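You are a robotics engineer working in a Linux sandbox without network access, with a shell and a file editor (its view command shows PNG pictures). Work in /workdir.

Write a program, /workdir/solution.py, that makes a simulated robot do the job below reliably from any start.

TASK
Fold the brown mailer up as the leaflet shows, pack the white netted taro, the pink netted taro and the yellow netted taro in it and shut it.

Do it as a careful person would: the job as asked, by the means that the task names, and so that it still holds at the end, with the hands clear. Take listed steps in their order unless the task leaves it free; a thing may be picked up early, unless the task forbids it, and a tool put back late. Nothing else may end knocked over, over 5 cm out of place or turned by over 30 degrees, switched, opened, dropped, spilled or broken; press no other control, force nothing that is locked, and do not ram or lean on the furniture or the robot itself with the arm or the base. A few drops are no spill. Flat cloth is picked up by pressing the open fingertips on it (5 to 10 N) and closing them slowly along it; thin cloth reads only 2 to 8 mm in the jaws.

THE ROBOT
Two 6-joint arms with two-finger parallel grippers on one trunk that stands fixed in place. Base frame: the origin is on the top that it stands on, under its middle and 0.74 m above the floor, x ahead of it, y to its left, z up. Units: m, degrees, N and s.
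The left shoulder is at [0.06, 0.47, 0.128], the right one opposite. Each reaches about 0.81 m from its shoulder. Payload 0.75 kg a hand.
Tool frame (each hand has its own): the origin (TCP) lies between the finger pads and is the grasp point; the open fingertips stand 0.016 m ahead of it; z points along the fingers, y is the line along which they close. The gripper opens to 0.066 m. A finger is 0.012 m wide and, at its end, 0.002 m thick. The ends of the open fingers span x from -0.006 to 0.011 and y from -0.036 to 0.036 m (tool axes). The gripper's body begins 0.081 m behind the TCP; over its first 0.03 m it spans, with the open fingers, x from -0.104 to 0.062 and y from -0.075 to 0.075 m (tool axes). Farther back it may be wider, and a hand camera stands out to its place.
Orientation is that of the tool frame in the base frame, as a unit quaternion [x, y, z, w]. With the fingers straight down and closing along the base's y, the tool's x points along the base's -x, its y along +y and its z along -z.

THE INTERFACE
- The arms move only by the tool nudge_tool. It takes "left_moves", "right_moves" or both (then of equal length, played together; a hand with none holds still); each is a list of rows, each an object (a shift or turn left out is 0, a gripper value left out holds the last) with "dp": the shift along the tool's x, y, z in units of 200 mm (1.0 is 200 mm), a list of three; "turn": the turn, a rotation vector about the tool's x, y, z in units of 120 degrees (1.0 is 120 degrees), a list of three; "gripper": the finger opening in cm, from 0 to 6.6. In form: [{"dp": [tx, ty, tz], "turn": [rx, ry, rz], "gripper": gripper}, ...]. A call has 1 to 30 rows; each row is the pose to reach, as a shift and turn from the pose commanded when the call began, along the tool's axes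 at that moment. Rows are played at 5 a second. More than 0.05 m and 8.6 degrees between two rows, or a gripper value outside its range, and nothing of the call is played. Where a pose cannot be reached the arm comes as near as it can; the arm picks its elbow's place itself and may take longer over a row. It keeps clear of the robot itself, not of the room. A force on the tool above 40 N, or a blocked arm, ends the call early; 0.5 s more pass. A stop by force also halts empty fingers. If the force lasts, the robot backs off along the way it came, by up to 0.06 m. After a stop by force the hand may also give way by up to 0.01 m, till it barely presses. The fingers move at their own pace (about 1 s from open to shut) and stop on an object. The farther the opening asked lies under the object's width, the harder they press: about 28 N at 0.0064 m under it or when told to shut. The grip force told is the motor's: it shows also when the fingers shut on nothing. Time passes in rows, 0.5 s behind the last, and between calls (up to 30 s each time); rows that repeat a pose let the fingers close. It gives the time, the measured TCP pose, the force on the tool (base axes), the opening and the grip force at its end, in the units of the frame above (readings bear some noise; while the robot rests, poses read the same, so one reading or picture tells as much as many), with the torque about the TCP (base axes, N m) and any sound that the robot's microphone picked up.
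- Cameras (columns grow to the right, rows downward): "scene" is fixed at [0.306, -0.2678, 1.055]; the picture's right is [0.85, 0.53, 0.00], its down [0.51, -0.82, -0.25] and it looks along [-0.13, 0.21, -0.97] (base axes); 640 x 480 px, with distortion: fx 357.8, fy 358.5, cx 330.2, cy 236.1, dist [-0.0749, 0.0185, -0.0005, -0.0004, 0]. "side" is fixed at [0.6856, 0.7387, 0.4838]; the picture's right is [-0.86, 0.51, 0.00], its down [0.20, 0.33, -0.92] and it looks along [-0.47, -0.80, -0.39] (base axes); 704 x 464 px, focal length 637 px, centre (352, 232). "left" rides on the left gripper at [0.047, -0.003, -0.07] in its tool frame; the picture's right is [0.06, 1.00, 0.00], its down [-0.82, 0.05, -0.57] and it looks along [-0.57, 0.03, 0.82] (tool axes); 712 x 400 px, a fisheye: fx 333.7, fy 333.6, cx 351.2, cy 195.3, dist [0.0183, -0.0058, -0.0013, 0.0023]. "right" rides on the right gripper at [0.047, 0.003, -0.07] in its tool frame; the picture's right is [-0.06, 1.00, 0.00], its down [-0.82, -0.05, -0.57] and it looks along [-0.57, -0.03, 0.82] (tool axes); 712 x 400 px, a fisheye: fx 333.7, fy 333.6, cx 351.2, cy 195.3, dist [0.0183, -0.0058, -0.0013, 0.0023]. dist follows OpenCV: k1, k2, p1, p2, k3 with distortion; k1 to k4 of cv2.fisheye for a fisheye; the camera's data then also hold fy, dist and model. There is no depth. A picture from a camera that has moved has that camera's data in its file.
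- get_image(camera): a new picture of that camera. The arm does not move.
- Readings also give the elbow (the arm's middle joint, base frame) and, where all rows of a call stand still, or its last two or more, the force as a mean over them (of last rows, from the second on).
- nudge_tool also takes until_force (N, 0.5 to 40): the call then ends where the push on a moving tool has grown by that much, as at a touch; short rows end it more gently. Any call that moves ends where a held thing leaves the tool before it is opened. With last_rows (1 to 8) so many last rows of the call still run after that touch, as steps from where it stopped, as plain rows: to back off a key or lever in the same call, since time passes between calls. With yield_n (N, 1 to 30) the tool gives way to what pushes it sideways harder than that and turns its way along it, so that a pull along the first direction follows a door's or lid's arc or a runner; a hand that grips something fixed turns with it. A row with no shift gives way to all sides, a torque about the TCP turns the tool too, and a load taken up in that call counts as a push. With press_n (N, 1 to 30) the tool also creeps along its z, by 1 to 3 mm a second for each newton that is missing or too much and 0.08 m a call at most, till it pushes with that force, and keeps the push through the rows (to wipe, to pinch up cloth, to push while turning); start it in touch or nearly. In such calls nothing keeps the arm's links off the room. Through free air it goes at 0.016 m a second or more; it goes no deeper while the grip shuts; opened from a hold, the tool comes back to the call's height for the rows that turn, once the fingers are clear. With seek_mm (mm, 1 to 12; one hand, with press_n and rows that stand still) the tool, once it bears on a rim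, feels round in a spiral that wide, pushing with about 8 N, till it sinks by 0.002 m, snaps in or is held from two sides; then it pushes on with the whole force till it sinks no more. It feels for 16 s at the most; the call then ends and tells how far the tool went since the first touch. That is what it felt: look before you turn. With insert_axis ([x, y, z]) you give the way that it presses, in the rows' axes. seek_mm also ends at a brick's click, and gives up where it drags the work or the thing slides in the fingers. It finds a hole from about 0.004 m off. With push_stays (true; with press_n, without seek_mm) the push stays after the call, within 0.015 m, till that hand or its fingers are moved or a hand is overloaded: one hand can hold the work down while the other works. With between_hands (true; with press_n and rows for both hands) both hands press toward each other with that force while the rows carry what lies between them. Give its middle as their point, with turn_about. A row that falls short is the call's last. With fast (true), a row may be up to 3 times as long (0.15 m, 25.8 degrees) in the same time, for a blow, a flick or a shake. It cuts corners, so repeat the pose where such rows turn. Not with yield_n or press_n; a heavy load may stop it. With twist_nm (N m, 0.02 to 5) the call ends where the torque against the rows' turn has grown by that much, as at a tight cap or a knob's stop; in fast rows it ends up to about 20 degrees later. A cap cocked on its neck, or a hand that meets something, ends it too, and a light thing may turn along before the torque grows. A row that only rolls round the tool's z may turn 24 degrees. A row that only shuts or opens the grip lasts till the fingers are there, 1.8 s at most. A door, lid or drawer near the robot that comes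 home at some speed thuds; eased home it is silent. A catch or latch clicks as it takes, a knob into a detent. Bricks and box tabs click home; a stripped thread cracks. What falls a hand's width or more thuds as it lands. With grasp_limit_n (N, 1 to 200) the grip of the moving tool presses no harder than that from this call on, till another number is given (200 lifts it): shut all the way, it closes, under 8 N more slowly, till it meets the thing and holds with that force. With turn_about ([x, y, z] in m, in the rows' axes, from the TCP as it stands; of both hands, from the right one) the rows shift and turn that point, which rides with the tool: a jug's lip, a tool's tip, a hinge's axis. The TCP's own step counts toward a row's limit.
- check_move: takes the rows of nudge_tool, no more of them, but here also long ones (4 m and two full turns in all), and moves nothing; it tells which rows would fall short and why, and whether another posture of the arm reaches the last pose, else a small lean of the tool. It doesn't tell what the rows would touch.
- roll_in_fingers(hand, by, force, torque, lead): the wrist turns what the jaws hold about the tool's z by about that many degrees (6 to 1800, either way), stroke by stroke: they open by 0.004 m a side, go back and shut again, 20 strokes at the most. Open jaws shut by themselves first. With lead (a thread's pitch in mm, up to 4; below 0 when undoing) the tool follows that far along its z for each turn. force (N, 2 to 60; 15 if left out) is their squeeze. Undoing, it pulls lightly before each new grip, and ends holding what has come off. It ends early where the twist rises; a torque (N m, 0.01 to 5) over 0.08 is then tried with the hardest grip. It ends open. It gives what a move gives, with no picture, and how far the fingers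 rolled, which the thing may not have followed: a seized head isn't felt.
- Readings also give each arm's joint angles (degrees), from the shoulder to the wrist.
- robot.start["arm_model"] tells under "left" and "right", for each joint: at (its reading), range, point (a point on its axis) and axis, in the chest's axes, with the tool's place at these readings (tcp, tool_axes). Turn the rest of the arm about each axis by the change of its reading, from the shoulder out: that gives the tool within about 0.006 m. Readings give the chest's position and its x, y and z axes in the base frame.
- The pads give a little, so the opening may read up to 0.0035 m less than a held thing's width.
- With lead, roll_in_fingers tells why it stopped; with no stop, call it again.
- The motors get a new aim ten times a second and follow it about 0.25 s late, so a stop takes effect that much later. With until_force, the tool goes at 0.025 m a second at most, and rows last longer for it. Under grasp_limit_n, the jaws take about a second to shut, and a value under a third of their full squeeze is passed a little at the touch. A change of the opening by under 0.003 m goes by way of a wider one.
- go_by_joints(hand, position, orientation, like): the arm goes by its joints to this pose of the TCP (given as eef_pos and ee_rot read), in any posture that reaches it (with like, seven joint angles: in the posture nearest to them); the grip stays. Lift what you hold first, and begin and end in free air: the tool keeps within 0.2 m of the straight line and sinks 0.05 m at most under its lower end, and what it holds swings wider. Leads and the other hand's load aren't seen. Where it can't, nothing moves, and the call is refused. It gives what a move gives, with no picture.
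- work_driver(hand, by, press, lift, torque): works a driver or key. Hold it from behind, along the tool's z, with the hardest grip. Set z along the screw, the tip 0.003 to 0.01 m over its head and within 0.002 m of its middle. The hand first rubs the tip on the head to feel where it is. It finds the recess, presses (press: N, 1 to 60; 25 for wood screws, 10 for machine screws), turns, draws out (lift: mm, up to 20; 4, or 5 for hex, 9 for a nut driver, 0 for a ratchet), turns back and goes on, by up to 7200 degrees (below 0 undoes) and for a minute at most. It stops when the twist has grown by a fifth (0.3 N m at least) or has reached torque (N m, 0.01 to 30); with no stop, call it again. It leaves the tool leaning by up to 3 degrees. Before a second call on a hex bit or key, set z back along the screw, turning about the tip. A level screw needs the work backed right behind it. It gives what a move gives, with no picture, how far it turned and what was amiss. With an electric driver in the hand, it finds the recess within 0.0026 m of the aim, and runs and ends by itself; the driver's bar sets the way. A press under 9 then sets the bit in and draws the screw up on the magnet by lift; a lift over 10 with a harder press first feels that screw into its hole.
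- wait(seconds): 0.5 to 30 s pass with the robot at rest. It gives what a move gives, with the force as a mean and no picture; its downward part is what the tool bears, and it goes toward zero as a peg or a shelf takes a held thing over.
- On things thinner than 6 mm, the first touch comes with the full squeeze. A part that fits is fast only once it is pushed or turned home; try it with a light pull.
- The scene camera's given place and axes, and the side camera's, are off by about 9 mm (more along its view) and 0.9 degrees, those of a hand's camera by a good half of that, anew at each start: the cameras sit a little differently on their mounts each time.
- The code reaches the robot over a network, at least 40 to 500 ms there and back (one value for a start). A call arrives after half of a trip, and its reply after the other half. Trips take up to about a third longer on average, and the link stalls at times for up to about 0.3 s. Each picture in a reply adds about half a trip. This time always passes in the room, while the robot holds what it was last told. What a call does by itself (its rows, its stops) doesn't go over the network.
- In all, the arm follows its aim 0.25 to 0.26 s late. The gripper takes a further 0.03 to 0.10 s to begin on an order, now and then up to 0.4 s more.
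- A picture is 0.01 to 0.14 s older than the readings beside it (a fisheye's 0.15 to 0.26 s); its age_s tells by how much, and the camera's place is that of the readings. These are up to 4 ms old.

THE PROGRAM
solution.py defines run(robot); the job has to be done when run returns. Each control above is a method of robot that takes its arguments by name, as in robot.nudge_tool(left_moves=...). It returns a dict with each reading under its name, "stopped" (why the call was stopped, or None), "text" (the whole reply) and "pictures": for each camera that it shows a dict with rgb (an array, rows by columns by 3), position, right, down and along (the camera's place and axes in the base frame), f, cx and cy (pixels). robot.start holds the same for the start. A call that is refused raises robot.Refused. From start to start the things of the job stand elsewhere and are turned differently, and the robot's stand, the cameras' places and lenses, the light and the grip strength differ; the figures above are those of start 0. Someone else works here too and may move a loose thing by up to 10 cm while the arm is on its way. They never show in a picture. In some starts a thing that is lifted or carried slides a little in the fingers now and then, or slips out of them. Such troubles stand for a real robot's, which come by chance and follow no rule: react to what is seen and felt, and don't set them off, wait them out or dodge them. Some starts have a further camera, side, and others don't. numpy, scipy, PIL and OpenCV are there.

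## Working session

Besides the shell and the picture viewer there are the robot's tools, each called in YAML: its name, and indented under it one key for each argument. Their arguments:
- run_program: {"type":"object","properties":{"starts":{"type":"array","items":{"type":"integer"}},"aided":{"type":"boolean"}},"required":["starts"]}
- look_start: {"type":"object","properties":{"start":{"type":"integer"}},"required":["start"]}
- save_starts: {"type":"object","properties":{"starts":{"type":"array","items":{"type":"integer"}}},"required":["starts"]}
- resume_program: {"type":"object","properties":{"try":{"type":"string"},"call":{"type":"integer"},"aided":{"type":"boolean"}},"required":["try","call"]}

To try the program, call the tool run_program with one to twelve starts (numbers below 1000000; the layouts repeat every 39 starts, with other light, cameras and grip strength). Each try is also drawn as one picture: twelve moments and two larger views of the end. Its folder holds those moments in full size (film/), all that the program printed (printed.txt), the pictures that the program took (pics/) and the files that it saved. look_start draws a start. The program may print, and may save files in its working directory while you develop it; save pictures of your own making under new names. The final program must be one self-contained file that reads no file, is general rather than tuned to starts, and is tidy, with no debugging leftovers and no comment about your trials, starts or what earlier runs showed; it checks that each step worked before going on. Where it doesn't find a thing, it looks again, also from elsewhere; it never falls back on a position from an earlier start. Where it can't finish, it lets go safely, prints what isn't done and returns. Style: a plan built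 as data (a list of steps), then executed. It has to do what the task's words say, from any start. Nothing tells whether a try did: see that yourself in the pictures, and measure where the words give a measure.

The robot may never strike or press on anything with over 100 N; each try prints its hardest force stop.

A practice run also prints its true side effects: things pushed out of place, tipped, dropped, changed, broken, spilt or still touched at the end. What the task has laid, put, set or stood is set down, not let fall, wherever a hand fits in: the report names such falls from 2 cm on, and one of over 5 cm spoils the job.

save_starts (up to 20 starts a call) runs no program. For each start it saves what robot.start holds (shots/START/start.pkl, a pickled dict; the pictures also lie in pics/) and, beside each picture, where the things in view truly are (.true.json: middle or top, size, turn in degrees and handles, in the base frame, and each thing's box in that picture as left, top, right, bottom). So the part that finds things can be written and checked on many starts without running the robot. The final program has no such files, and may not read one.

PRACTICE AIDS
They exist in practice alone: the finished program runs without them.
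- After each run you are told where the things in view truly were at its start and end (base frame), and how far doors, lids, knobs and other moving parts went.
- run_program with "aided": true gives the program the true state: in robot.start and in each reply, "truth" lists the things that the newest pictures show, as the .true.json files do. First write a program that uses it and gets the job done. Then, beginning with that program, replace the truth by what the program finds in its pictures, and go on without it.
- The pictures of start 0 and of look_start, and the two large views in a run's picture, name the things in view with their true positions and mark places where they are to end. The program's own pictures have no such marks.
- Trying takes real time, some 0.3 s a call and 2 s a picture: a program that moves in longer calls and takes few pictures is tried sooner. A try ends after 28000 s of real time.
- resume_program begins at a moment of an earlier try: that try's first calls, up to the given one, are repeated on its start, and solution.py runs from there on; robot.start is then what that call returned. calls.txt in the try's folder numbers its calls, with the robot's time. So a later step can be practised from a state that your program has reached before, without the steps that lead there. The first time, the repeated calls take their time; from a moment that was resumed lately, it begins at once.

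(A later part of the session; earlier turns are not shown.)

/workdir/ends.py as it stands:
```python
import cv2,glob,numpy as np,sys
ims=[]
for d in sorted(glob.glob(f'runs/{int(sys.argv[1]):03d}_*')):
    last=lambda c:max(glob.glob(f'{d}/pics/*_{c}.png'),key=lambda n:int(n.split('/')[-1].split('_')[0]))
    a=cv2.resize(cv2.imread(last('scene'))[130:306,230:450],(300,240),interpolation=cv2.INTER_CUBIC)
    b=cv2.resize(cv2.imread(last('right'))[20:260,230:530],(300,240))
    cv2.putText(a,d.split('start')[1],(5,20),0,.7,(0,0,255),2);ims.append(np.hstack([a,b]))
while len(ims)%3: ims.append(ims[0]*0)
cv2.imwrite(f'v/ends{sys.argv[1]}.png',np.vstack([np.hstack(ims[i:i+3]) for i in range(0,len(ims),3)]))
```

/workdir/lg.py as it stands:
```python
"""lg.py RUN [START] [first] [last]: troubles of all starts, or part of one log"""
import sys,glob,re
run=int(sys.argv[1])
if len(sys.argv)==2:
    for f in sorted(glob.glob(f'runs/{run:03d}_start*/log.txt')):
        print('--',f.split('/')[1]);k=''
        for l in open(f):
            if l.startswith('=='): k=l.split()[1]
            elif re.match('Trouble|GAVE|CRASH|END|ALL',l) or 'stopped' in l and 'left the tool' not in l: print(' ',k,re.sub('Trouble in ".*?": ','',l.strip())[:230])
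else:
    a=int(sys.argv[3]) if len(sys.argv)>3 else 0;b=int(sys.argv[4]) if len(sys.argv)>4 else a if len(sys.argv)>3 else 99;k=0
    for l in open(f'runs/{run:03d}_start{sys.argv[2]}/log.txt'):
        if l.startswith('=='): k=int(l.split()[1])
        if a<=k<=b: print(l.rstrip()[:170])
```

```bash
cd /workdir && python final.py && cp solution.py final_v3.py; python lg.py 61 | grep -v END; grep -h -E '^\[(top|seat)|heard' runs/061_*/log.txt | cut -c1-100; python lg.py 61 38982 20 20; cat see.py | sed -n 1,260p | grep -n -E '#|"""' | cut -c1-170
```

```text
1584 lines; longest 138
-- 061_start10
  27 ALL DONE
-- 061_start112
  27 ALL DONE
-- 061_start156034
  27 ALL DONE
-- 061_start16
  27 ALL DONE
-- 061_start38982
  27 ALL DONE
-- 061_start481475
  10 EXC Failed('a move was stopped: a hand is held back') ['raise_back:1222', 'pinch_flat_ear:1210', 'go:299']
  10 a move was stopped: a hand is held back
  27 ALL DONE
[top #477] d(3 -3 1) t1 fe-=90 t-=98 o-=90 be-=90 lid=3 |e(1 0 -1) F(-3 2 4) g27
   #483 heard: click, click
[seat #512] d(7 -2 -1) t2 t-=87 i-=93 |e(5 -0 16) F(-2 1 20) g0
[seat #526] d(11 -4 -1) t2 t-=91 i-=89 |e(4 -0 15) F(-3 2 22) g0
[top #572] d(0 -3 -0) fe+=90 o+=90 t+=92 be+=90 lid=4 |e(1 0 1) F(-3 -4 2) g28
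   #584 heard: click, click
[seat #612] d(2 1 -0) t+=94 i+=86 |e(-4 -0 14) F(3 1 22) g0
[seat #625] d(1 1 -0) |e(-3 -1 4) F(-1 -1 5) g0
[top #453] d(4 -2 2) fe-=90 t-=99 o-=90 lid=3 be-=90 |e(-0 -1 -0) F(-1 -1 6) g28
   #466 heard: click, click
[seat #492] d(3 -1 -0) t4 t-=94 i-=86 |e(3 -1 13) F(-2 2 22) g0
[seat #505] d(6 -2 -0) t3 |e(4 0 14) F(-1 2 21) g0
[top #547] d(-2 -4 -1) fe+=89 o+=89 t+=98 be+=89 lid=4 |e(-0 0 -1) F(-0 -0 6) g28
   #553 heard: click, click
[seat #581] d(-0 -0 0) t+=94 i+=86 |e(-1 -2 15) F(5 3 24) g0
[seat #593] d(-0 -0 -0) |e(-2 -1 13) F(4 2 18) g0
[top #426] d(3 -2 2) fe-=90 t-=100 o-=90 i-=11 back=90 be-=90 |e(-1 0 -1) F(1 -4 9) g28
   #450 heard: click, click
[seat #478] d(-0 -1 0) t-=89 i-=91 lid=2 |e(-0 -3 15) F(-4 1 22) g0
[seat #491] d(-0 -1 0) t-=92 i-=87 |e(3 -1 6) F(3 -1 7) g0
[top #536] d(-3 -2 0) t1 fe+=90 o+=90 t+=94 be+=90 lid=4 |e(1 0 2) F(-2 -4 2) g28
   #589 heard: click, click
[seat #615] d(-10 -5 1) t4 t+=92 i+=88 |e(-8 1 16) F(1 2 18) g0
[seat #629] d(-13 -6 0) t4 |e(-2 -3 15) F(1 0 23) g0
[top #468] d(1 -5 1) t1 fe-=90 i-=12 t-=100 o-=90 front=86 be-=90 back=89 |e(-1 0 -2) F(0 -3 10) g28
   #498 heard: click, click
[seat #526] d(-1 0 -0) i-=92 t-=88 |e(1 -1 15) F(-5 3 22) g0
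[seat #538] d(-1 0 -0) |e(4 -1 5) F(2 0 6) g0
[top #585] d(-3 -3 -1) t1 t+=99 o+=90 be+=90 fe+=90 |e(2 1 -1) F(0 -2 6) g28
   #591 heard: click, click
[seat #620] d(-4 1 0) t4 i+=86 t+=94 |e(-5 0 17) F(0 1 20) g0
[seat #633] d(-7 -1 0) t3 |e(-4 -2 14) F(2 1 21) g0
[top #489] d(5 -4 1) t1 fe-=91 o-=90 t-=99 lid=4 be-=90 |e(-0 -1 -1) F(-1 0 7) g28
   #495 heard: click, click
[seat #524] d(5 -2 -1) t3 i-=86 t-=94 |e(6 -1 16) F(-1 2 23) g0
[seat #538] d(9 -3 -1) t3 |e(4 0 15) F(-3 2 19) g0
[top #602] d(-2 -3 -1) t1 fe+=89 o+=89 t+=94 be+=89 lid=4 |e(1 -0 1) F(-3 -3 2) g28
   #608 heard: click, click
[seat #636] d(-3 -1 0) t3 t+=94 i+=86 |e(-3 1 15) F(0 1 21) g0
[seat #650] d(-7 -3 1) t3 |e(-2 -1 16) F(1 1 21) g0
[top #515] d(-1 -3 1) fe-=90 o-=90 t-=98 i-=10 be-=90 |e(-1 0 -2) F(1 -0 6) g28
   #540 heard: click, click
[seat #566] d(-1 -1 0) t-=94 i-=86 |e(3 -1 14) F(-5 2 18) g0
[seat #580] d(-1 -1 -0) |e(3 2 2) F(0 -1 3) g0
[top #626] d(-2 -2 -2) fe+=90 o+=90 t+=99 be+=90 |e(0 1 -1) F(0 -3 8) g28
   #642 heard: click, click
[seat #667] d(-0 -1 -0) t+=89 i+=91 |e(-1 0 15) F(4 2 23) g0
[seat #681] d(-1 -1 -0) t+=94 i+=86 |e(-1 0 14) F(5 4 24) g0
== 20 pack the white taro
   white 0.81 err(-1 1 1)
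   white 0.79 err(-1 1 7)
[gripped 30 #700] d(1 -0 0) |e(1 -3 3) F(1 -1 -0) g41
[down #707] d(1 -0 0) |e(2 -0 2) F(-1 -2 10) g40
   white 0.86 err(-1 2 3)
   white 0.87 err(-2 1 3)
   white 0.85 err(-2 1 -3)
[gripped 0 #729] d(1 -0 0) |e(-3 -0 -2) F(2 -1 0) g38
[look (251 -3 90) !t+-7 !i++8 !i-+8 #734] d(1 0 -0)
[down #740] d(1 0 -0) |e(-1 -0 0) F(1 -0 2) g38
   white 0.81 err(0 -0 6)
[look (251 -3 90) !t+-7 !i++8 !i-+8 #754] d(1 0 0)
3:# ---------------------------------------------------------------- pictures
15:    """A picture, the pose T of its camera and how far that may be off (mm, degrees).
16:    Its brown is zero for all that is grey; dark marks the arms; card is 1 on card, -1 off it and 0 where dark."""
49:        """An image of this view, resampled on a level grid (rows along x)."""
54:        """How far along the normals the card ends, in pixels, and where such an end is seen."""
82:    """Which of the outline samples turn with a crease."""
89:    """The poses that carry the outline samples, and the samples' places on the card's two faces."""
95:    """The mailer's mask in a view, and the pixels of its outline samples."""
104:    """Roughly, the place and the angles of the named creases at which the mailer covers most card and least else.
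105:    What the views do not tell stays as it is expected."""
132:    """The mailer's mask in a view, and samples of its rim: their numbers, places, pixels and outward normals."""
149:    """Lays the mailer's silhouette on the views; slack tells how far 'place', 'yaw' and creases may be off. Returns
150:    box, fold, the share of the rim that was seen where it belongs, and the covariance of box, creases and cameras."""
187:    """An ear stands before other card, so it is found by the contrast at its edges."""
202:    """The rough pose of the flat blank, by matching its shape at all turns."""
217:    """The true pose of a hand's camera."""
223:    """From (hand, joints, picture) of the flat blank: the errors of both arms, the blank's pose, and for each arm
224:    how many of its pictures agree with these."""
254:    """The x at which the light table ends."""
```

run_program:
  starts: [2003,5085,11717,27318,46822,97523,234024,624025]

```text
start 2003: the program ran to its end; ended at 1561 s after 868 calls; force stops 0; side effects: none; picture: runs/062_start2003/film.png
truly, at the start (base frame, m): brown mailer middle [0.189, 0.074, 0.002], turned 117.0 degrees; white netted taro middle [0.245, -0.187, 0.017], turned 166.0 degrees; brown mailer inside top [0.186, 0.072, 0.003], turned 117.0 degrees; pink netted taro middle [0.096, -0.282, 0.017], turned -143.0 degrees; yellow netted taro middle [0.254, 0.291, 0.018], turned -167.0 degrees; brown mailer left inner wall middle [0.281, -0.103, 0.002], turned to 0.0 degrees (shut 90.0, open 0.0); brown mailer front wall middle [0.267, 0.114, 0.002], turned to 0.0 degrees (shut 90.0, open 0.0); brown mailer left wall top middle [0.265, -0.072, 0.002], turned to 0.0 degrees (shut 90.0, open 0.0); brown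 mailer left outer wall middle [0.249, -0.042, 0.002], turned to -0.0 degrees (shut 90.0, open 0.0); brown mailer right front ear middle [0.211, 0.22, 0.002], turned to -0.0 degrees (shut 90.0, open 0.0); brown mailer left front ear middle [0.321, 0.007, 0.002], turned to -0.0 degrees (shut 90.0, open 0.0); brown mailer left back ear middle [0.168, -0.072, 0.002], turned to 0.0 degrees (shut 90.0, open 0.0); brown mailer right outer wall middle [0.13, 0.189, 0.002], turned to -0.0 degrees (shut 90.0, open 0.0); brown mailer right wall top middle [0.114, 0.22, 0.002], turned to 0.0 degrees (shut 90.0, open 0.0); brown mailer left lid wing middle [0.085, -0.104, 0.002], turned to 0.0 degrees (shut 90.0, open 0.0); brown mailer back wall middle [0.111, 0.033, 0.002], turned to -0.0 degrees (shut 90.0, open 0.0)
truly, at the end (base frame, m): brown mailer middle [0.238, 0.009, 0.002], turned 82.0 degrees; white netted taro middle [0.23, -0.047, 0.02], turned 171.0 degrees; brown mailer inside top [0.234, 0.01, 0.003], turned 82.0 degrees; pink netted taro middle [0.226, 0.009, 0.02], turned 162.0 degrees; yellow netted taro middle [0.256, 0.061, 0.021], turned 177.0 degrees; brown mailer right wall top middle [0.251, 0.104, 0.064], turned to 93.6 degrees (shut 90.0, open 0.0); brown mailer right outer wall middle [0.252, 0.107, 0.033], turned to 89.6 degrees (shut 90.0, open 0.0); brown mailer right back ear middle [0.221, 0.108, 0.031], turned to 89.5 degrees (shut 90.0, open 0.0); brown mailer left wall top middle [0.226, -0.085, 0.064], turned to 93.5 degrees (shut 90.0, open 0.0); brown mailer right lid wing middle [0.249, 0.096, 0.039], turned to 89.0 degrees (shut 90.0, open 0.0); brown mailer right inner wall middle [0.251, 0.1, 0.033], turned to 85.7 degrees (shut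 90.0, open 0.0); brown mailer right front ear middle [0.285, 0.099, 0.033], turned to 89.5 degrees (shut 90.0, open 0.0); brown mailer left front ear middle [0.259, -0.09, 0.033], turned to 89.5 degrees (shut 90.0, open 0.0); brown mailer left outer wall middle [0.225, -0.088, 0.033], turned to 89.6 degrees (shut 90.0, open 0.0); brown mailer left inner wall middle [0.226, -0.081, 0.033], turned to 85.8 degrees (shut 90.0, open 0.0); brown mailer left lid wing middle [0.226, -0.077, 0.039], turned to 89.0 degrees (shut 90.0, open 0.0)
truly, parts that move: brown mailer left inner wall turns from 90 (shut) to 0 (open) degrees: 0 at the start, 0 to 102.7 on the way, 85.8 at the end; brown mailer front wall turns from 90 (shut) to 0 (open) degrees: 0 at the start, 0 to 146 on the way, 85.7 at the end; brown mailer left wall top turns from 90 (shut) to 0 (open) degrees: 0 at the start, 0 to 98.4 on the way, 93.5 at the end; brown mailer left outer wall turns from 90 (shut) to 0 (open) degrees: -0 at the start, -0 to 90.4 on the way, 89.6 at the end; brown mailer right front ear turns from 90 (shut) to 0 (open) degrees: -0 at the start, -22.2 to 146.8 on the way, 89.5 at the end; brown mailer left front ear turns from 90 (shut) to 0 (open) degrees: -0 at the start, -22.2 to 140.4 on the way, 89.5 at the end; brown mailer left back ear turns from 90 (shut) to 0 (open) degrees: 0 at the start, -27.8 to 141.2 on the way, 89.5 at the end; brown mailer right outer wall turns from 90 (shut) to 0 (open) degrees: -0 at the start, -0.1 to 90.4 on the way, 89.6 at the end
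The mailer is folded, packed and shut.

start 5085: the program ran to its end; ended at 1531 s after 946 calls; force stops 0; side effects: none; picture: runs/062_start5085/film.png
truly, at the start (base frame, m): brown mailer middle [0.215, 0.012, 0.002], turned 93.0 degrees; white netted taro middle [0.263, -0.312, 0.017], turned -157.0 degrees; brown mailer inside top [0.211, 0.011, 0.003], turned 93.0 degrees; pink netted taro middle [0.018, -0.235, 0.017], turned 149.0 degrees; yellow netted taro middle [0.19, 0.263, 0.018], turned 172.0 degrees; brown mailer right front ear middle [0.295, 0.136, 0.002], turned to -0.0 degrees (shut 90.0, open 0.0); brown mailer front wall middle [0.303, 0.016, 0.002], turned to 0.0 degrees (shut 90.0, open 0.0); brown mailer left inner wall middle [0.226, -0.187, 0.002], turned to 0.0 degrees (shut 90.0, open 0.0); brown mailer left wall top middle [0.224, -0.153, 0.002], turned to 0.0 degrees (shut 90.0, open 0.0); brown mailer left front ear middle [0.308, -0.104, 0.002], turned to -0.0 degrees (shut 90.0, open 0.0); brown mailer left outer wall middle [0.222, -0.118, 0.002], turned to -0.0 degrees (shut 90.0, open 0.0); brown mailer right outer wall middle [0.208, 0.141, 0.002], turned to -0.0 degrees (shut 90.0, open 0.0); brown mailer right wall top middle [0.206, 0.176, 0.002], turned to 0.0 degrees (shut 90.0, open 0.0); brown mailer right inner wall middle [0.205, 0.21, 0.002], turned to 0.0 degrees (shut 90.0, open 0.0); brown mailer left back ear middle [0.135, -0.113, 0.002], turned to 0.0 degrees (shut 90.0, open 0.0); brown mailer right back ear middle [0.122, 0.127, 0.002], turned to 0.0 degrees (shut 90.0, open 0.0)
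truly, at the end (base frame, m): brown mailer middle [0.244, -0.005, 0.002], turned 84.0 degrees; white netted taro middle [0.24, -0.06, 0.02], turned 167.0 degrees; brown mailer inside top [0.24, -0.005, 0.003], turned 84.0 degrees; pink netted taro middle [0.225, -0.002, 0.02], turned 167.0 degrees; yellow netted taro middle [0.256, 0.043, 0.021], turned 175.0 degrees; brown mailer left wall top middle [0.235, -0.1, 0.064], turned to 92.1 degrees (shut 90.0, open 0.0); brown mailer right wall top middle [0.254, 0.09, 0.064], turned to 92.5 degrees (shut 90.0, open 0.0); brown mailer left front ear middle [0.269, -0.103, 0.034], turned to 89.5 degrees (shut 90.0, open 0.0); brown mailer left outer wall middle [0.234, -0.103, 0.033], turned to 89.6 degrees (shut 90.0, open 0.0); brown mailer right outer wall middle [0.254, 0.093, 0.033], turned to 89.6 degrees (shut 90.0, open 0.0); brown mailer right back ear middle [0.223, 0.093, 0.031], turned to 89.5 degrees (shut 90.0, open 0.0); brown mailer left inner wall middle [0.235, -0.096, 0.033], turned to 87.2 degrees (shut 90.0, open 0.0); brown mailer left lid wing middle [0.235, -0.092, 0.039], turned to 89.0 degrees (shut 90.0, open 0.0); brown mailer right inner wall middle [0.253, 0.086, 0.033], turned to 86.9 degrees (shut 90.0, open 0.0); brown mailer right lid wing middle [0.252, 0.081, 0.039], turned to 90.4 degrees (shut 90.0, open 0.0); brown mailer right front ear middle [0.288, 0.086, 0.034], turned to 89.5 degrees (shut 90.0, open 0.0)
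truly, parts that move: brown mailer right front ear turns from 90 (shut) to 0 (open) degrees: -0 at the start, -20.4 to 138.7 on the way, 89.5 at the end; brown mailer front wall turns from 90 (shut) to 0 (open) degrees: 0 at the start, 0 to 145.4 on the way, 84.6 at the end; brown mailer left inner wall turns from 90 (shut) to 0 (open) degrees: 0 at the start, 0 to 107.4 on the way, 87.2 at the end; brown mailer left wall top turns from 90 (shut) to 0 (open) degrees: 0 at the start, 0 to 96.5 on the way, 92.1 at the end; brown mailer left front ear turns from 90 (shut) to 0 (open) degrees: -0 at the start, -20.4 to 141.2 on the way, 89.5 at the end; brown mailer left outer wall turns from 90 (shut) to 0 (open) degrees: -0 at the start, -0 to 91.1 on the way, 89.6 at the end; brown mailer right outer wall turns from 90 (shut) to 0 (open) degrees: -0 at the start, -0 to 90.4 on the way, 89.6 at the end; brown mailer right wall top turns from 90 (shut) to 0 (open) degrees: 0 at the start, 0 to 98.5 on the way, 92.5 at the end
The mailer is folded, packed and shut.

start 11717: the program ran to its end; ended at 1506 s after 851 calls; force stops 0; side effects: none; picture: runs/062_start11717/film.png
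truly, at the start (base frame, m): brown mailer middle [0.193, 0.004, 0.002], turned 99.0 degrees; white netted taro middle [0.147, -0.263, 0.017], turned 175.0 degrees; brown mailer inside top [0.189, 0.003, 0.003], turned 99.0 degrees; pink netted taro middle [0.01, -0.256, 0.017], turned 169.0 degrees; yellow netted taro middle [-0.006, 0.243, 0.018], turned -168.0 degrees; brown mailer front wall middle [0.28, 0.017, 0.002], turned to 0.0 degrees (shut 90.0, open 0.0); brown mailer right front ear middle [0.261, 0.135, 0.002], turned to -0.0 degrees (shut 90.0, open 0.0); brown mailer left front ear middle [0.297, -0.102, 0.002], turned to -0.0 degrees (shut 90.0, open 0.0); brown mailer right outer wall middle [0.173, 0.132, 0.002], turned to -0.0 degrees (shut 90.0, open 0.0); brown mailer left outer wall middle [0.213, -0.125, 0.002], turned to -0.0 degrees (shut 90.0, open 0.0); brown mailer right wall top middle [0.168, 0.167, 0.002], turned to 0.0 degrees (shut 90.0, open 0.0); brown mailer right inner wall middle [0.163, 0.2, 0.002], turned to 0.0 degrees (shut 90.0, open 0.0); brown mailer left wall top middle [0.218, -0.159, 0.002], turned to 0.0 degrees (shut 90.0, open 0.0); brown mailer back wall middle [0.106, -0.01, 0.002], turned to -0.0 degrees (shut 90.0, open 0.0); brown mailer left inner wall middle [0.223, -0.193, 0.002], turned to 0.0 degrees (shut 90.0, open 0.0); brown mailer right back ear middle [0.089, 0.109, 0.002], turned to 0.0 degrees (shut 90.0, open 0.0)
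truly, at the end (base frame, m): brown mailer middle [0.255, -0.001, 0.002], turned 84.0 degrees; white netted taro middle [0.254, -0.057, 0.02], turned 162.0 degrees; brown mailer inside top [0.251, 0.0, 0.003], turned 84.0 degrees; pink netted taro middle [0.239, 0.002, 0.02], turned 165.0 degrees; yellow netted taro middle [0.266, 0.06, 0.021], turned -180.0 degrees; brown mailer right wall top middle [0.266, 0.094, 0.064], turned to 92.5 degrees (shut 90.0, open 0.0); brown mailer left wall top middle [0.245, -0.095, 0.064], turned to 93.5 degrees (shut 90.0, open 0.0); brown mailer right outer wall middle [0.266, 0.097, 0.033], turned to 89.6 degrees (shut 90.0, open 0.0); brown mailer left outer wall middle [0.245, -0.099, 0.033], turned to 89.6 degrees (shut 90.0, open 0.0); brown mailer left front ear middle [0.279, -0.099, 0.034], turned to 89.5 degrees (shut 90.0, open 0.0); brown mailer right back ear middle [0.235, 0.097, 0.031], turned to 89.5 degrees (shut 90.0, open 0.0); brown mailer right inner wall middle [0.265, 0.09, 0.033], turned to 86.8 degrees (shut 90.0, open 0.0); brown mailer right lid wing middle [0.264, 0.086, 0.039], turned to 89.0 degrees (shut 90.0, open 0.0); brown mailer left inner wall middle [0.245, -0.092, 0.033], turned to 85.9 degrees (shut 90.0, open 0.0); brown mailer left lid wing middle [0.245, -0.088, 0.039], turned to 89.0 degrees (shut 90.0, open 0.0); brown mailer right front ear middle [0.3, 0.09, 0.034], turned to 89.5 degrees (shut 90.0, open 0.0)
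truly, parts that move: brown mailer front wall turns from 90 (shut) to 0 (open) degrees: 0 at the start, 0 to 145.9 on the way, 84.8 at the end; brown mailer right front ear turns from 90 (shut) to 0 (open) degrees: -0 at the start, -22 to 140.5 on the way, 89.5 at the end; brown mailer left front ear turns from 90 (shut) to 0 (open) degrees: -0 at the start, -22 to 141.7 on the way, 89.5 at the end; brown mailer right outer wall turns from 90 (shut) to 0 (open) degrees: -0 at the start, -0 to 90.4 on the way, 89.6 at the end; brown mailer left outer wall turns from 90 (shut) to 0 (open) degrees: -0 at the start, -0 to 90.4 on the way, 89.6 at the end; brown mailer right wall top turns from 90 (shut) to 0 (open) degrees: 0 at the start, 0 to 99.2 on the way, 92.5 at the end; brown mailer right inner wall turns from 90 (shut) to 0 (open) degrees: 0 at the start, -0.1 to 109.6 on the way, 86.8 at the end; brown mailer left wall top turns from 90 (shut) to 0 (open) degrees: 0 at the start, 0 to 98.3 on the way, 93.5 at the end
The mailer is folded, packed and shut.

start 27318: the program ran to its end; ended at 1479 s after 933 calls; force stops 0; side effects: none; picture: runs/062_start27318/film.png
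truly, at the start (base frame, m): brown mailer middle [0.201, 0.014, 0.002], turned 106.0 degrees; white netted taro middle [0.267, -0.258, 0.017], turned 139.0 degrees; brown mailer inside top [0.197, 0.013, 0.003], turned 106.0 degrees; pink netted taro middle [0.109, -0.174, 0.017], turned -169.0 degrees; yellow netted taro middle [0.157, 0.286, 0.018], turned 159.0 degrees; brown mailer right front ear middle [0.252, 0.153, 0.002], turned to -0.0 degrees (shut 90.0, open 0.0); brown mailer front wall middle [0.286, 0.038, 0.002], turned to 0.0 degrees (shut 90.0, open 0.0); brown mailer left inner wall middle [0.256, -0.177, 0.002], turned to 0.0 degrees (shut 90.0, open 0.0); brown mailer left front ear middle [0.317, -0.077, 0.002], turned to -0.0 degrees (shut 90.0, open 0.0); brown mailer left wall top middle [0.246, -0.144, 0.002], turned to 0.0 degrees (shut 90.0, open 0.0); brown mailer left outer wall middle [0.237, -0.111, 0.002], turned to -0.0 degrees (shut 90.0, open 0.0); brown mailer right outer wall middle [0.166, 0.139, 0.002], turned to -0.0 degrees (shut 90.0, open 0.0); brown mailer right wall top middle [0.156, 0.173, 0.002], turned to 0.0 degrees (shut 90.0, open 0.0); brown mailer right inner wall middle [0.147, 0.206, 0.002], turned to 0.0 degrees (shut 90.0, open 0.0); brown mailer left back ear middle [0.151, -0.125, 0.002], turned to 0.0 degrees (shut 90.0, open 0.0); brown mailer right back ear middle [0.085, 0.106, 0.002], turned to 0.0 degrees (shut 90.0, open 0.0)
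truly, at the end (base frame, m): brown mailer middle [0.245, 0.002, 0.002], turned 89.0 degrees; white netted taro middle [0.246, -0.053, 0.02], turned 171.0 degrees; brown mailer inside top [0.241, 0.003, 0.003], turned 89.0 degrees; pink netted taro middle [0.229, 0.005, 0.02], turned 172.0 degrees; yellow netted taro middle [0.253, 0.065, 0.021], turned -176.0 degrees; brown mailer left wall top middle [0.243, -0.093, 0.064], turned to 92.9 degrees (shut 90.0, open 0.0); brown mailer right wall top middle [0.247, 0.098, 0.064], turned to 92.9 degrees (shut 90.0, open 0.0); brown mailer left outer wall middle [0.243, -0.096, 0.033], turned to 89.6 degrees (shut 90.0, open 0.0); brown mailer right outer wall middle [0.247, 0.101, 0.033], turned to 89.6 degrees (shut 90.0, open 0.0); brown mailer left front ear middle [0.277, -0.093, 0.034], turned to 89.5 degrees (shut 90.0, open 0.0); brown mailer left inner wall middle [0.243, -0.089, 0.033], turned to 86.5 degrees (shut 90.0, open 0.0); brown mailer left lid wing middle [0.242, -0.085, 0.039], turned to 89.0 degrees (shut 90.0, open 0.0); brown mailer right front ear middle [0.281, 0.097, 0.034], turned to 89.5 degrees (shut 90.0, open 0.0); brown mailer left back ear middle [0.212, -0.092, 0.031], turned to 89.5 degrees (shut 90.0, open 0.0); brown mailer right back ear middle [0.216, 0.098, 0.031], turned to 89.5 degrees (shut 90.0, open 0.0); brown mailer right inner wall middle [0.247, 0.094, 0.033], turned to 86.4 degrees (shut 90.0, open 0.0)
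truly, parts that move: brown mailer right front ear turns from 90 (shut) to 0 (open) degrees: -0 at the start, -21.6 to 137.3 on the way, 89.5 at the end; brown mailer front wall turns from 90 (shut) to 0 (open) degrees: 0 at the start, -0.7 to 145.8 on the way, 85.6 at the end; brown mailer left inner wall turns from 90 (shut) to 0 (open) degrees: 0 at the start, 0 to 103.5 on the way, 86.5 at the end; brown mailer left front ear turns from 90 (shut) to 0 (open) degrees: -0 at the start, -21.6 to 133.1 on the way, 89.5 at the end; brown mailer left wall top turns from 90 (shut) to 0 (open) degrees: 0 at the start, 0 to 95.8 on the way, 92.9 at the end; brown mailer left outer wall turns from 90 (shut) to 0 (open) degrees: -0 at the start, -0 to 90.4 on the way, 89.6 at the end; brown mailer right outer wall turns from 90 (shut) to 0 (open) degrees: -0 at the start, -0 to 90.4 on the way, 89.6 at the end; brown mailer right wall top turns from 90 (shut) to 0 (open) degrees: 0 at the start, 0 to 98.5 on the way, 92.9 at the end
The mailer is folded, packed and shut.

start 46822: the program ran to its end; ended at 1511 s after 944 calls; force stops 0; side effects: none; picture: runs/062_start46822/film.png
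truly, at the start (base frame, m): brown mailer middle [0.194, 0.127, 0.002], turned 82.0 degrees; white netted taro middle [0.188, -0.18, 0.017], turned 160.0 degrees; brown mailer inside top [0.19, 0.127, 0.003], turned 82.0 degrees; pink netted taro middle [0.029, -0.174, 0.017], turned 165.0 degrees; yellow netted taro middle [0.232, 0.397, 0.018], turned 171.0 degrees; brown mailer left front ear middle [0.264, -0.004, 0.002], turned to -0.0 degrees (shut 90.0, open 0.0); brown mailer front wall middle [0.281, 0.115, 0.002], turned to 0.0 degrees (shut 90.0, open 0.0); brown mailer left outer wall middle [0.177, -0.002, 0.002], turned to -0.0 degrees (shut 90.0, open 0.0); brown mailer left wall top middle [0.172, -0.037, 0.002], turned to 0.0 degrees (shut 90.0, open 0.0); brown mailer left inner wall middle [0.167, -0.071, 0.002], turned to 0.0 degrees (shut 90.0, open 0.0); brown mailer right front ear middle [0.296, 0.234, 0.002], turned to -0.0 degrees (shut 90.0, open 0.0); brown mailer right wall top middle [0.216, 0.29, 0.002], turned to 0.0 degrees (shut 90.0, open 0.0); brown mailer right inner wall middle [0.221, 0.324, 0.002], turned to 0.0 degrees (shut 90.0, open 0.0); brown mailer right outer wall middle [0.212, 0.255, 0.002], turned to -0.0 degrees (shut 90.0, open 0.0); brown mailer left back ear middle [0.092, 0.02, 0.002], turned to 0.0 degrees (shut 90.0, open 0.0); brown mailer back wall middle [0.107, 0.139, 0.002], turned to -0.0 degrees (shut 90.0, open 0.0)
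truly, at the end (base frame, m): brown mailer middle [0.239, -0.002, 0.002], turned 85.0 degrees; white netted taro middle [0.244, -0.057, 0.02], turned 168.0 degrees; brown mailer inside top [0.235, -0.001, 0.003], turned 85.0 degrees; pink netted taro middle [0.222, 0.001, 0.02], turned 174.0 degrees; yellow netted taro middle [0.254, 0.058, 0.021], turned -178.0 degrees; brown mailer left wall top middle [0.231, -0.096, 0.064], turned to 93.4 degrees (shut 90.0, open 0.0); brown mailer right wall top middle [0.247, 0.093, 0.064], turned to 93.6 degrees (shut 90.0, open 0.0); brown mailer left front ear middle [0.264, -0.099, 0.034], turned to 89.5 degrees (shut 90.0, open 0.0); brown mailer left outer wall middle [0.23, -0.1, 0.033], turned to 89.6 degrees (shut 90.0, open 0.0); brown mailer right outer wall middle [0.247, 0.097, 0.033], turned to 89.6 degrees (shut 90.0, open 0.0); brown mailer left inner wall middle [0.231, -0.093, 0.033], turned to 85.9 degrees (shut 90.0, open 0.0); brown mailer left lid wing middle [0.231, -0.089, 0.039], turned to 89.0 degrees (shut 90.0, open 0.0); brown mailer right back ear middle [0.216, 0.096, 0.031], turned to 89.5 degrees (shut 90.0, open 0.0); brown mailer right front ear middle [0.281, 0.09, 0.034], turned to 89.5 degrees (shut 90.0, open 0.0); brown mailer right inner wall middle [0.247, 0.089, 0.033], turned to 85.7 degrees (shut 90.0, open 0.0); brown mailer right lid wing middle [0.246, 0.085, 0.039], turned to 89.2 degrees (shut 90.0, open 0.0)
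truly, parts that move: brown mailer left front ear turns from 90 (shut) to 0 (open) degrees: -0 at the start, -19.2 to 142.2 on the way, 89.5 at the end; brown mailer front wall turns from 90 (shut) to 0 (open) degrees: 0 at the start, 0 to 144.9 on the way, 85.5 at the end; brown mailer left outer wall turns from 90 (shut) to 0 (open) degrees: -0 at the start, -0 to 90.4 on the way, 89.6 at the end; brown mailer left wall top turns from 90 (shut) to 0 (open) degrees: 0 at the start, 0 to 99.2 on the way, 93.4 at the end; brown mailer left inner wall turns from 90 (shut) to 0 (open) degrees: 0 at the start, 0 to 99.3 on the way, 85.9 at the end; brown mailer right front ear turns from 90 (shut) to 0 (open) degrees: -0 at the start, -19.2 to 131 on the way, 89.5 at the end; brown mailer right wall top turns from 90 (shut) to 0 (open) degrees: 0 at the start, 0 to 98.4 on the way, 93.6 at the end; brown mailer right inner wall turns from 90 (shut) to 0 (open) degrees: 0 at the start, -0.1 to 97.6 on the way, 85.7 at the end
The mailer is folded, packed and shut.

start 97523: the program ran to its end; ended at 1697 s after 999 calls; force stops 0; side effects: none; picture: runs/062_start97523/film.png
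truly, at the start (base frame, m): brown mailer middle [0.188, 0.041, 0.002], turned 56.0 degrees; white netted taro middle [0.259, -0.184, 0.017], turned -171.0 degrees; brown mailer inside top [0.185, 0.044, 0.003], turned 56.0 degrees; pink netted taro middle [0.016, -0.23, 0.017], turned -161.0 degrees; yellow netted taro middle [0.265, 0.383, 0.018], turned -131.0 degrees; brown mailer right inner wall middle [0.299, 0.207, 0.002], turned to 0.0 degrees (shut 90.0, open 0.0); brown mailer right wall top middle [0.28, 0.178, 0.002], turned to 0.0 degrees (shut 90.0, open 0.0); brown mailer left front ear middle [0.193, -0.106, 0.002], turned to -0.0 degrees (shut 90.0, open 0.0); brown mailer right front ear middle [0.327, 0.093, 0.002], turned to -0.0 degrees (shut 90.0, open 0.0); brown mailer right outer wall middle [0.261, 0.149, 0.002], turned to -0.0 degrees (shut 90.0, open 0.0); brown mailer front wall middle [0.261, -0.008, 0.002], turned to 0.0 degrees (shut 90.0, open 0.0); brown mailer left outer wall middle [0.116, -0.066, 0.002], turned to -0.0 degrees (shut 90.0, open 0.0); brown mailer right back ear middle [0.183, 0.189, 0.002], turned to 0.0 degrees (shut 90.0, open 0.0); brown mailer left wall top middle [0.096, -0.095, 0.002], turned to 0.0 degrees (shut 90.0, open 0.0); brown mailer left inner wall middle [0.077, -0.124, 0.002], turned to 0.0 degrees (shut 90.0, open 0.0); brown mailer left back ear middle [0.049, -0.01, 0.002], turned to 0.0 degrees (shut 90.0, open 0.0)
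truly, at the end (base frame, m): brown mailer middle [0.247, -0.003, 0.002], turned 86.0 degrees; white netted taro middle [0.256, -0.057, 0.02], turned 167.0 degrees; brown mailer inside top [0.243, -0.002, 0.003], turned 86.0 degrees; pink netted taro middle [0.234, -0.001, 0.02], turned 168.0 degrees; yellow netted taro middle [0.262, 0.047, 0.021], turned -178.0 degrees; brown mailer right wall top middle [0.253, 0.092, 0.064], turned to 91.8 degrees (shut 90.0, open 0.0); brown mailer left wall top middle [0.241, -0.098, 0.064], turned to 91.1 degrees (shut 90.0, open 0.0); brown mailer right outer wall middle [0.253, 0.096, 0.033], turned to 89.6 degrees (shut 90.0, open 0.0); brown mailer left outer wall middle [0.241, -0.101, 0.033], turned to 89.6 degrees (shut 90.0, open 0.0); brown mailer left front ear middle [0.276, -0.1, 0.034], turned to 89.5 degrees (shut 90.0, open 0.0); brown mailer right back ear middle [0.222, 0.094, 0.031], turned to 89.5 degrees (shut 90.0, open 0.0); brown mailer right front ear middle [0.287, 0.09, 0.034], turned to 89.5 degrees (shut 90.0, open 0.0); brown mailer right inner wall middle [0.253, 0.089, 0.033], turned to 87.6 degrees (shut 90.0, open 0.0); brown mailer right lid wing middle [0.252, 0.084, 0.039], turned to 89.6 degrees (shut 90.0, open 0.0); brown mailer left inner wall middle [0.242, -0.094, 0.033], turned to 88.3 degrees (shut 90.0, open 0.0); brown mailer left back ear middle [0.211, -0.096, 0.031], turned to 89.5 degrees (shut 90.0, open 0.0)
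truly, parts that move: brown mailer right inner wall turns from 90 (shut) to 0 (open) degrees: 0 at the start, 0 to 107.2 on the way, 87.6 at the end; brown mailer right wall top turns from 90 (shut) to 0 (open) degrees: 0 at the start, 0 to 98.6 on the way, 91.8 at the end; brown mailer left front ear turns from 90 (shut) to 0 (open) degrees: -0 at the start, -14.7 to 141.7 on the way, 89.5 at the end; brown mailer right front ear turns from 90 (shut) to 0 (open) degrees: -0 at the start, -14.7 to 142.2 on the way, 89.5 at the end; brown mailer right outer wall turns from 90 (shut) to 0 (open) degrees: -0 at the start, -0 to 90.4 on the way, 89.6 at the end; brown mailer front wall turns from 90 (shut) to 0 (open) degrees: 0 at the start, 0 to 143.4 on the way, 84.5 at the end; brown mailer left outer wall turns from 90 (shut) to 0 (open) degrees: -0 at the start, -0.1 to 90.5 on the way, 89.6 at the end; brown mailer right back ear turns from 90 (shut) to 0 (open) degrees: 0 at the start, -32.3 to 142.2 on the way, 89.5 at the end
The mailer is folded, packed and shut.

start 234024: the program ran to its end; ended at 1631 s after 899 calls; force stops 0; side effects: none; picture: runs/062_start234024/film.png
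truly, at the start (base frame, m): brown mailer middle [0.186, -0.021, 0.002], turned 60.0 degrees; white netted taro middle [0.279, -0.256, 0.017], turned 139.0 degrees; brown mailer inside top [0.183, -0.019, 0.003], turned 60.0 degrees; pink netted taro middle [0.169, -0.252, 0.017], turned 172.0 degrees; yellow netted taro middle [0.147, 0.22, 0.018], turned -127.0 degrees; brown mailer right front ear middle [0.321, 0.04, 0.002], turned to -0.0 degrees (shut 90.0, open 0.0); brown mailer front wall middle [0.263, -0.065, 0.002], turned to 0.0 degrees (shut 90.0, open 0.0); brown mailer right outer wall middle [0.25, 0.092, 0.002], turned to -0.0 degrees (shut 90.0, open 0.0); brown mailer right wall top middle [0.268, 0.122, 0.002], turned to 0.0 degrees (shut 90.0, open 0.0); brown mailer right inner wall middle [0.284, 0.152, 0.002], turned to 0.0 degrees (shut 90.0, open 0.0); brown mailer right back ear middle [0.17, 0.126, 0.002], turned to 0.0 degrees (shut 90.0, open 0.0); brown mailer left front ear middle [0.203, -0.168, 0.002], turned to -0.0 degrees (shut 90.0, open 0.0); brown mailer back wall middle [0.11, 0.022, 0.002], turned to -0.0 degrees (shut 90.0, open 0.0); brown mailer left outer wall middle [0.122, -0.135, 0.002], turned to -0.0 degrees (shut 90.0, open 0.0); brown mailer right lid wing middle [0.089, 0.161, 0.002], turned to 0.0 degrees (shut 90.0, open 0.0); brown mailer left wall top middle [0.105, -0.165, 0.002], turned to 0.0 degrees (shut 90.0, open 0.0)
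truly, at the end (base frame, m): brown mailer middle [0.239, 0.002, 0.002], turned 89.0 degrees; white netted taro middle [0.247, -0.047, 0.02], turned 174.0 degrees; brown mailer inside top [0.235, 0.002, 0.003], turned 89.0 degrees; pink netted taro middle [0.223, 0.009, 0.02], turned 172.0 degrees; yellow netted taro middle [0.245, 0.065, 0.021], turned 179.0 degrees; brown mailer right wall top middle [0.24, 0.097, 0.064], turned to 94.0 degrees (shut 90.0, open 0.0); brown mailer left wall top middle [0.238, -0.093, 0.064], turned to 92.5 degrees (shut 90.0, open 0.0); brown mailer right outer wall middle [0.24, 0.101, 0.033], turned to 89.6 degrees (shut 90.0, open 0.0); brown mailer right front ear middle [0.274, 0.097, 0.034], turned to 89.5 degrees (shut 90.0, open 0.0); brown mailer right inner wall middle [0.24, 0.093, 0.033], turned to 85.4 degrees (shut 90.0, open 0.0); brown mailer right back ear middle [0.209, 0.097, 0.031], turned to 89.5 degrees (shut 90.0, open 0.0); brown mailer left outer wall middle [0.238, -0.096, 0.033], turned to 89.6 degrees (shut 90.0, open 0.0); brown mailer right lid wing middle [0.239, 0.089, 0.039], turned to 91.0 degrees (shut 90.0, open 0.0); brown mailer left front ear middle [0.272, -0.093, 0.034], turned to 89.5 degrees (shut 90.0, open 0.0); brown mailer left inner wall middle [0.238, -0.089, 0.033], turned to 86.9 degrees (shut 90.0, open 0.0); brown mailer left lid wing middle [0.237, -0.085, 0.039], turned to 90.0 degrees (shut 90.0, open 0.0)
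truly, parts that move: brown mailer right front ear turns from 90 (shut) to 0 (open) degrees: -0 at the start, -20.5 to 144.3 on the way, 89.5 at the end; brown mailer front wall turns from 90 (shut) to 0 (open) degrees: 0 at the start, 0 to 145.4 on the way, 85.1 at the end; brown mailer right outer wall turns from 90 (shut) to 0 (open) degrees: -0 at the start, -0.2 to 90.4 on the way, 89.6 at the end; brown mailer right wall top turns from 90 (shut) to 0 (open) degrees: 0 at the start, 0 to 99.2 on the way, 94 at the end; brown mailer right inner wall turns from 90 (shut) to 0 (open) degrees: 0 at the start, 0 to 98.7 on the way, 85.4 at the end; brown mailer right back ear turns from 90 (shut) to 0 (open) degrees: 0 at the start, -32.4 to 139.7 on the way, 89.5 at the end; brown mailer left front ear turns from 90 (shut) to 0 (open) degrees: -0 at the start, -20.5 to 134.9 on the way, 89.5 at the end; brown mailer back wall turns from 90 (shut) to 0 (open) degrees: -0 at the start, -0.5 to 148 on the way, 91.2 at the end
The mailer is folded, packed and shut.

start 624025: the program ran to its end; ended at 1516 s after 957 calls; force stops 0; side effects: none; picture: runs/062_start624025/film.png
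truly, at the start (base frame, m): brown mailer middle [0.194, -0.062, 0.002], turned 120.0 degrees; white netted taro middle [0.2, -0.315, 0.017], turned 164.0 degrees; brown mailer inside top [0.191, -0.064, 0.003], turned 120.0 degrees; pink netted taro middle [0.071, -0.334, 0.017], turned -158.0 degrees; yellow netted taro middle [0.031, 0.307, 0.018], turned -147.0 degrees; brown mailer left inner wall middle [0.295, -0.234, 0.002], turned to 0.0 degrees (shut 90.0, open 0.0); brown mailer left wall top middle [0.278, -0.204, 0.002], turned to 0.0 degrees (shut 90.0, open 0.0); brown mailer left back ear middle [0.181, -0.21, 0.002], turned to 0.0 degrees (shut 90.0, open 0.0); brown mailer left outer wall middle [0.26, -0.174, 0.002], turned to -0.0 degrees (shut 90.0, open 0.0); brown mailer left lid wing middle [0.1, -0.246, 0.002], turned to 0.0 degrees (shut 90.0, open 0.0)
truly, at the end (base frame, m): brown mailer middle [0.243, 0.0, 0.002], turned 87.0 degrees; white netted taro middle [0.249, -0.052, 0.02], turned 171.0 degrees; brown mailer inside top [0.239, 0.0, 0.003], turned 87.0 degrees; pink netted taro middle [0.23, 0.003, 0.02], turned 172.0 degrees; yellow netted taro middle [0.253, 0.053, 0.021], turned -179.0 degrees; brown mailer left wall top middle [0.239, -0.095, 0.064], turned to 93.9 degrees (shut 90.0, open 0.0); brown mailer right wall top middle [0.248, 0.095, 0.064], turned to 93.3 degrees (shut 90.0, open 0.0); brown mailer left outer wall middle [0.239, -0.098, 0.033], turned to 89.6 degrees (shut 90.0, open 0.0); brown mailer left front ear middle [0.273, -0.096, 0.033], turned to 89.5 degrees (shut 90.0, open 0.0); brown mailer right outer wall middle [0.248, 0.099, 0.033], turned to 89.6 degrees (shut 90.0, open 0.0); brown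 mailer left inner wall middle [0.239, -0.091, 0.033], turned to 85.5 degrees (shut 90.0, open 0.0); brown mailer left lid wing middle [0.238, -0.087, 0.039], turned to 89.0 degrees (shut 90.0, open 0.0); brown mailer right front ear middle [0.281, 0.094, 0.033], turned to 89.5 degrees (shut 90.0, open 0.0); brown mailer left back ear middle [0.208, -0.093, 0.031], turned to 89.5 degrees (shut 90.0, open 0.0); brown mailer right inner wall middle [0.248, 0.091, 0.033], turned to 86.1 degrees (shut 90.0, open 0.0); brown mailer lid middle [0.243, 0.0, 0.062], turned to 91.2 degrees (shut 90.0, open 0.0)
truly, parts that move: brown mailer left inner wall turns from 90 (shut) to 0 (open) degrees: 0 at the start, -0.1 to 98 on the way, 85.5 at the end; brown mailer left wall top turns from 90 (shut) to 0 (open) degrees: 0 at the start, 0 to 99.3 on the way, 93.9 at the end; brown mailer left back ear turns from 90 (shut) to 0 (open) degrees: 0 at the start, -32.3 to 140.8 on the way, 89.5 at the end; brown mailer left outer wall turns from 90 (shut) to 0 (open) degrees: -0 at the start, -0 to 90.4 on the way, 89.6 at the end; brown mailer left lid wing turns from 90 (shut) to 0 (open) degrees: 0 at the start, 0 to 148.4 on the way, 89 at the end; brown mailer right front ear turns from 90 (shut) to 0 (open) degrees: -0 at the start, -20.2 to 140.2 on the way, 89.5 at the end; brown mailer right inner wall turns from 90 (shut) to 0 (open) degrees: 0 at the start, 0 to 99.2 on the way, 86.1 at the end; brown mailer right wall top turns from 90 (shut) to 0 (open) degrees: 0 at the start, 0 to 98.2 on the way, 93.3 at the end
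The mailer is folded, packed and shut.
```

```bash
cd /workdir && cmp solution.py final_v3.py && echo same && python ends.py 62
```

```text
same
```

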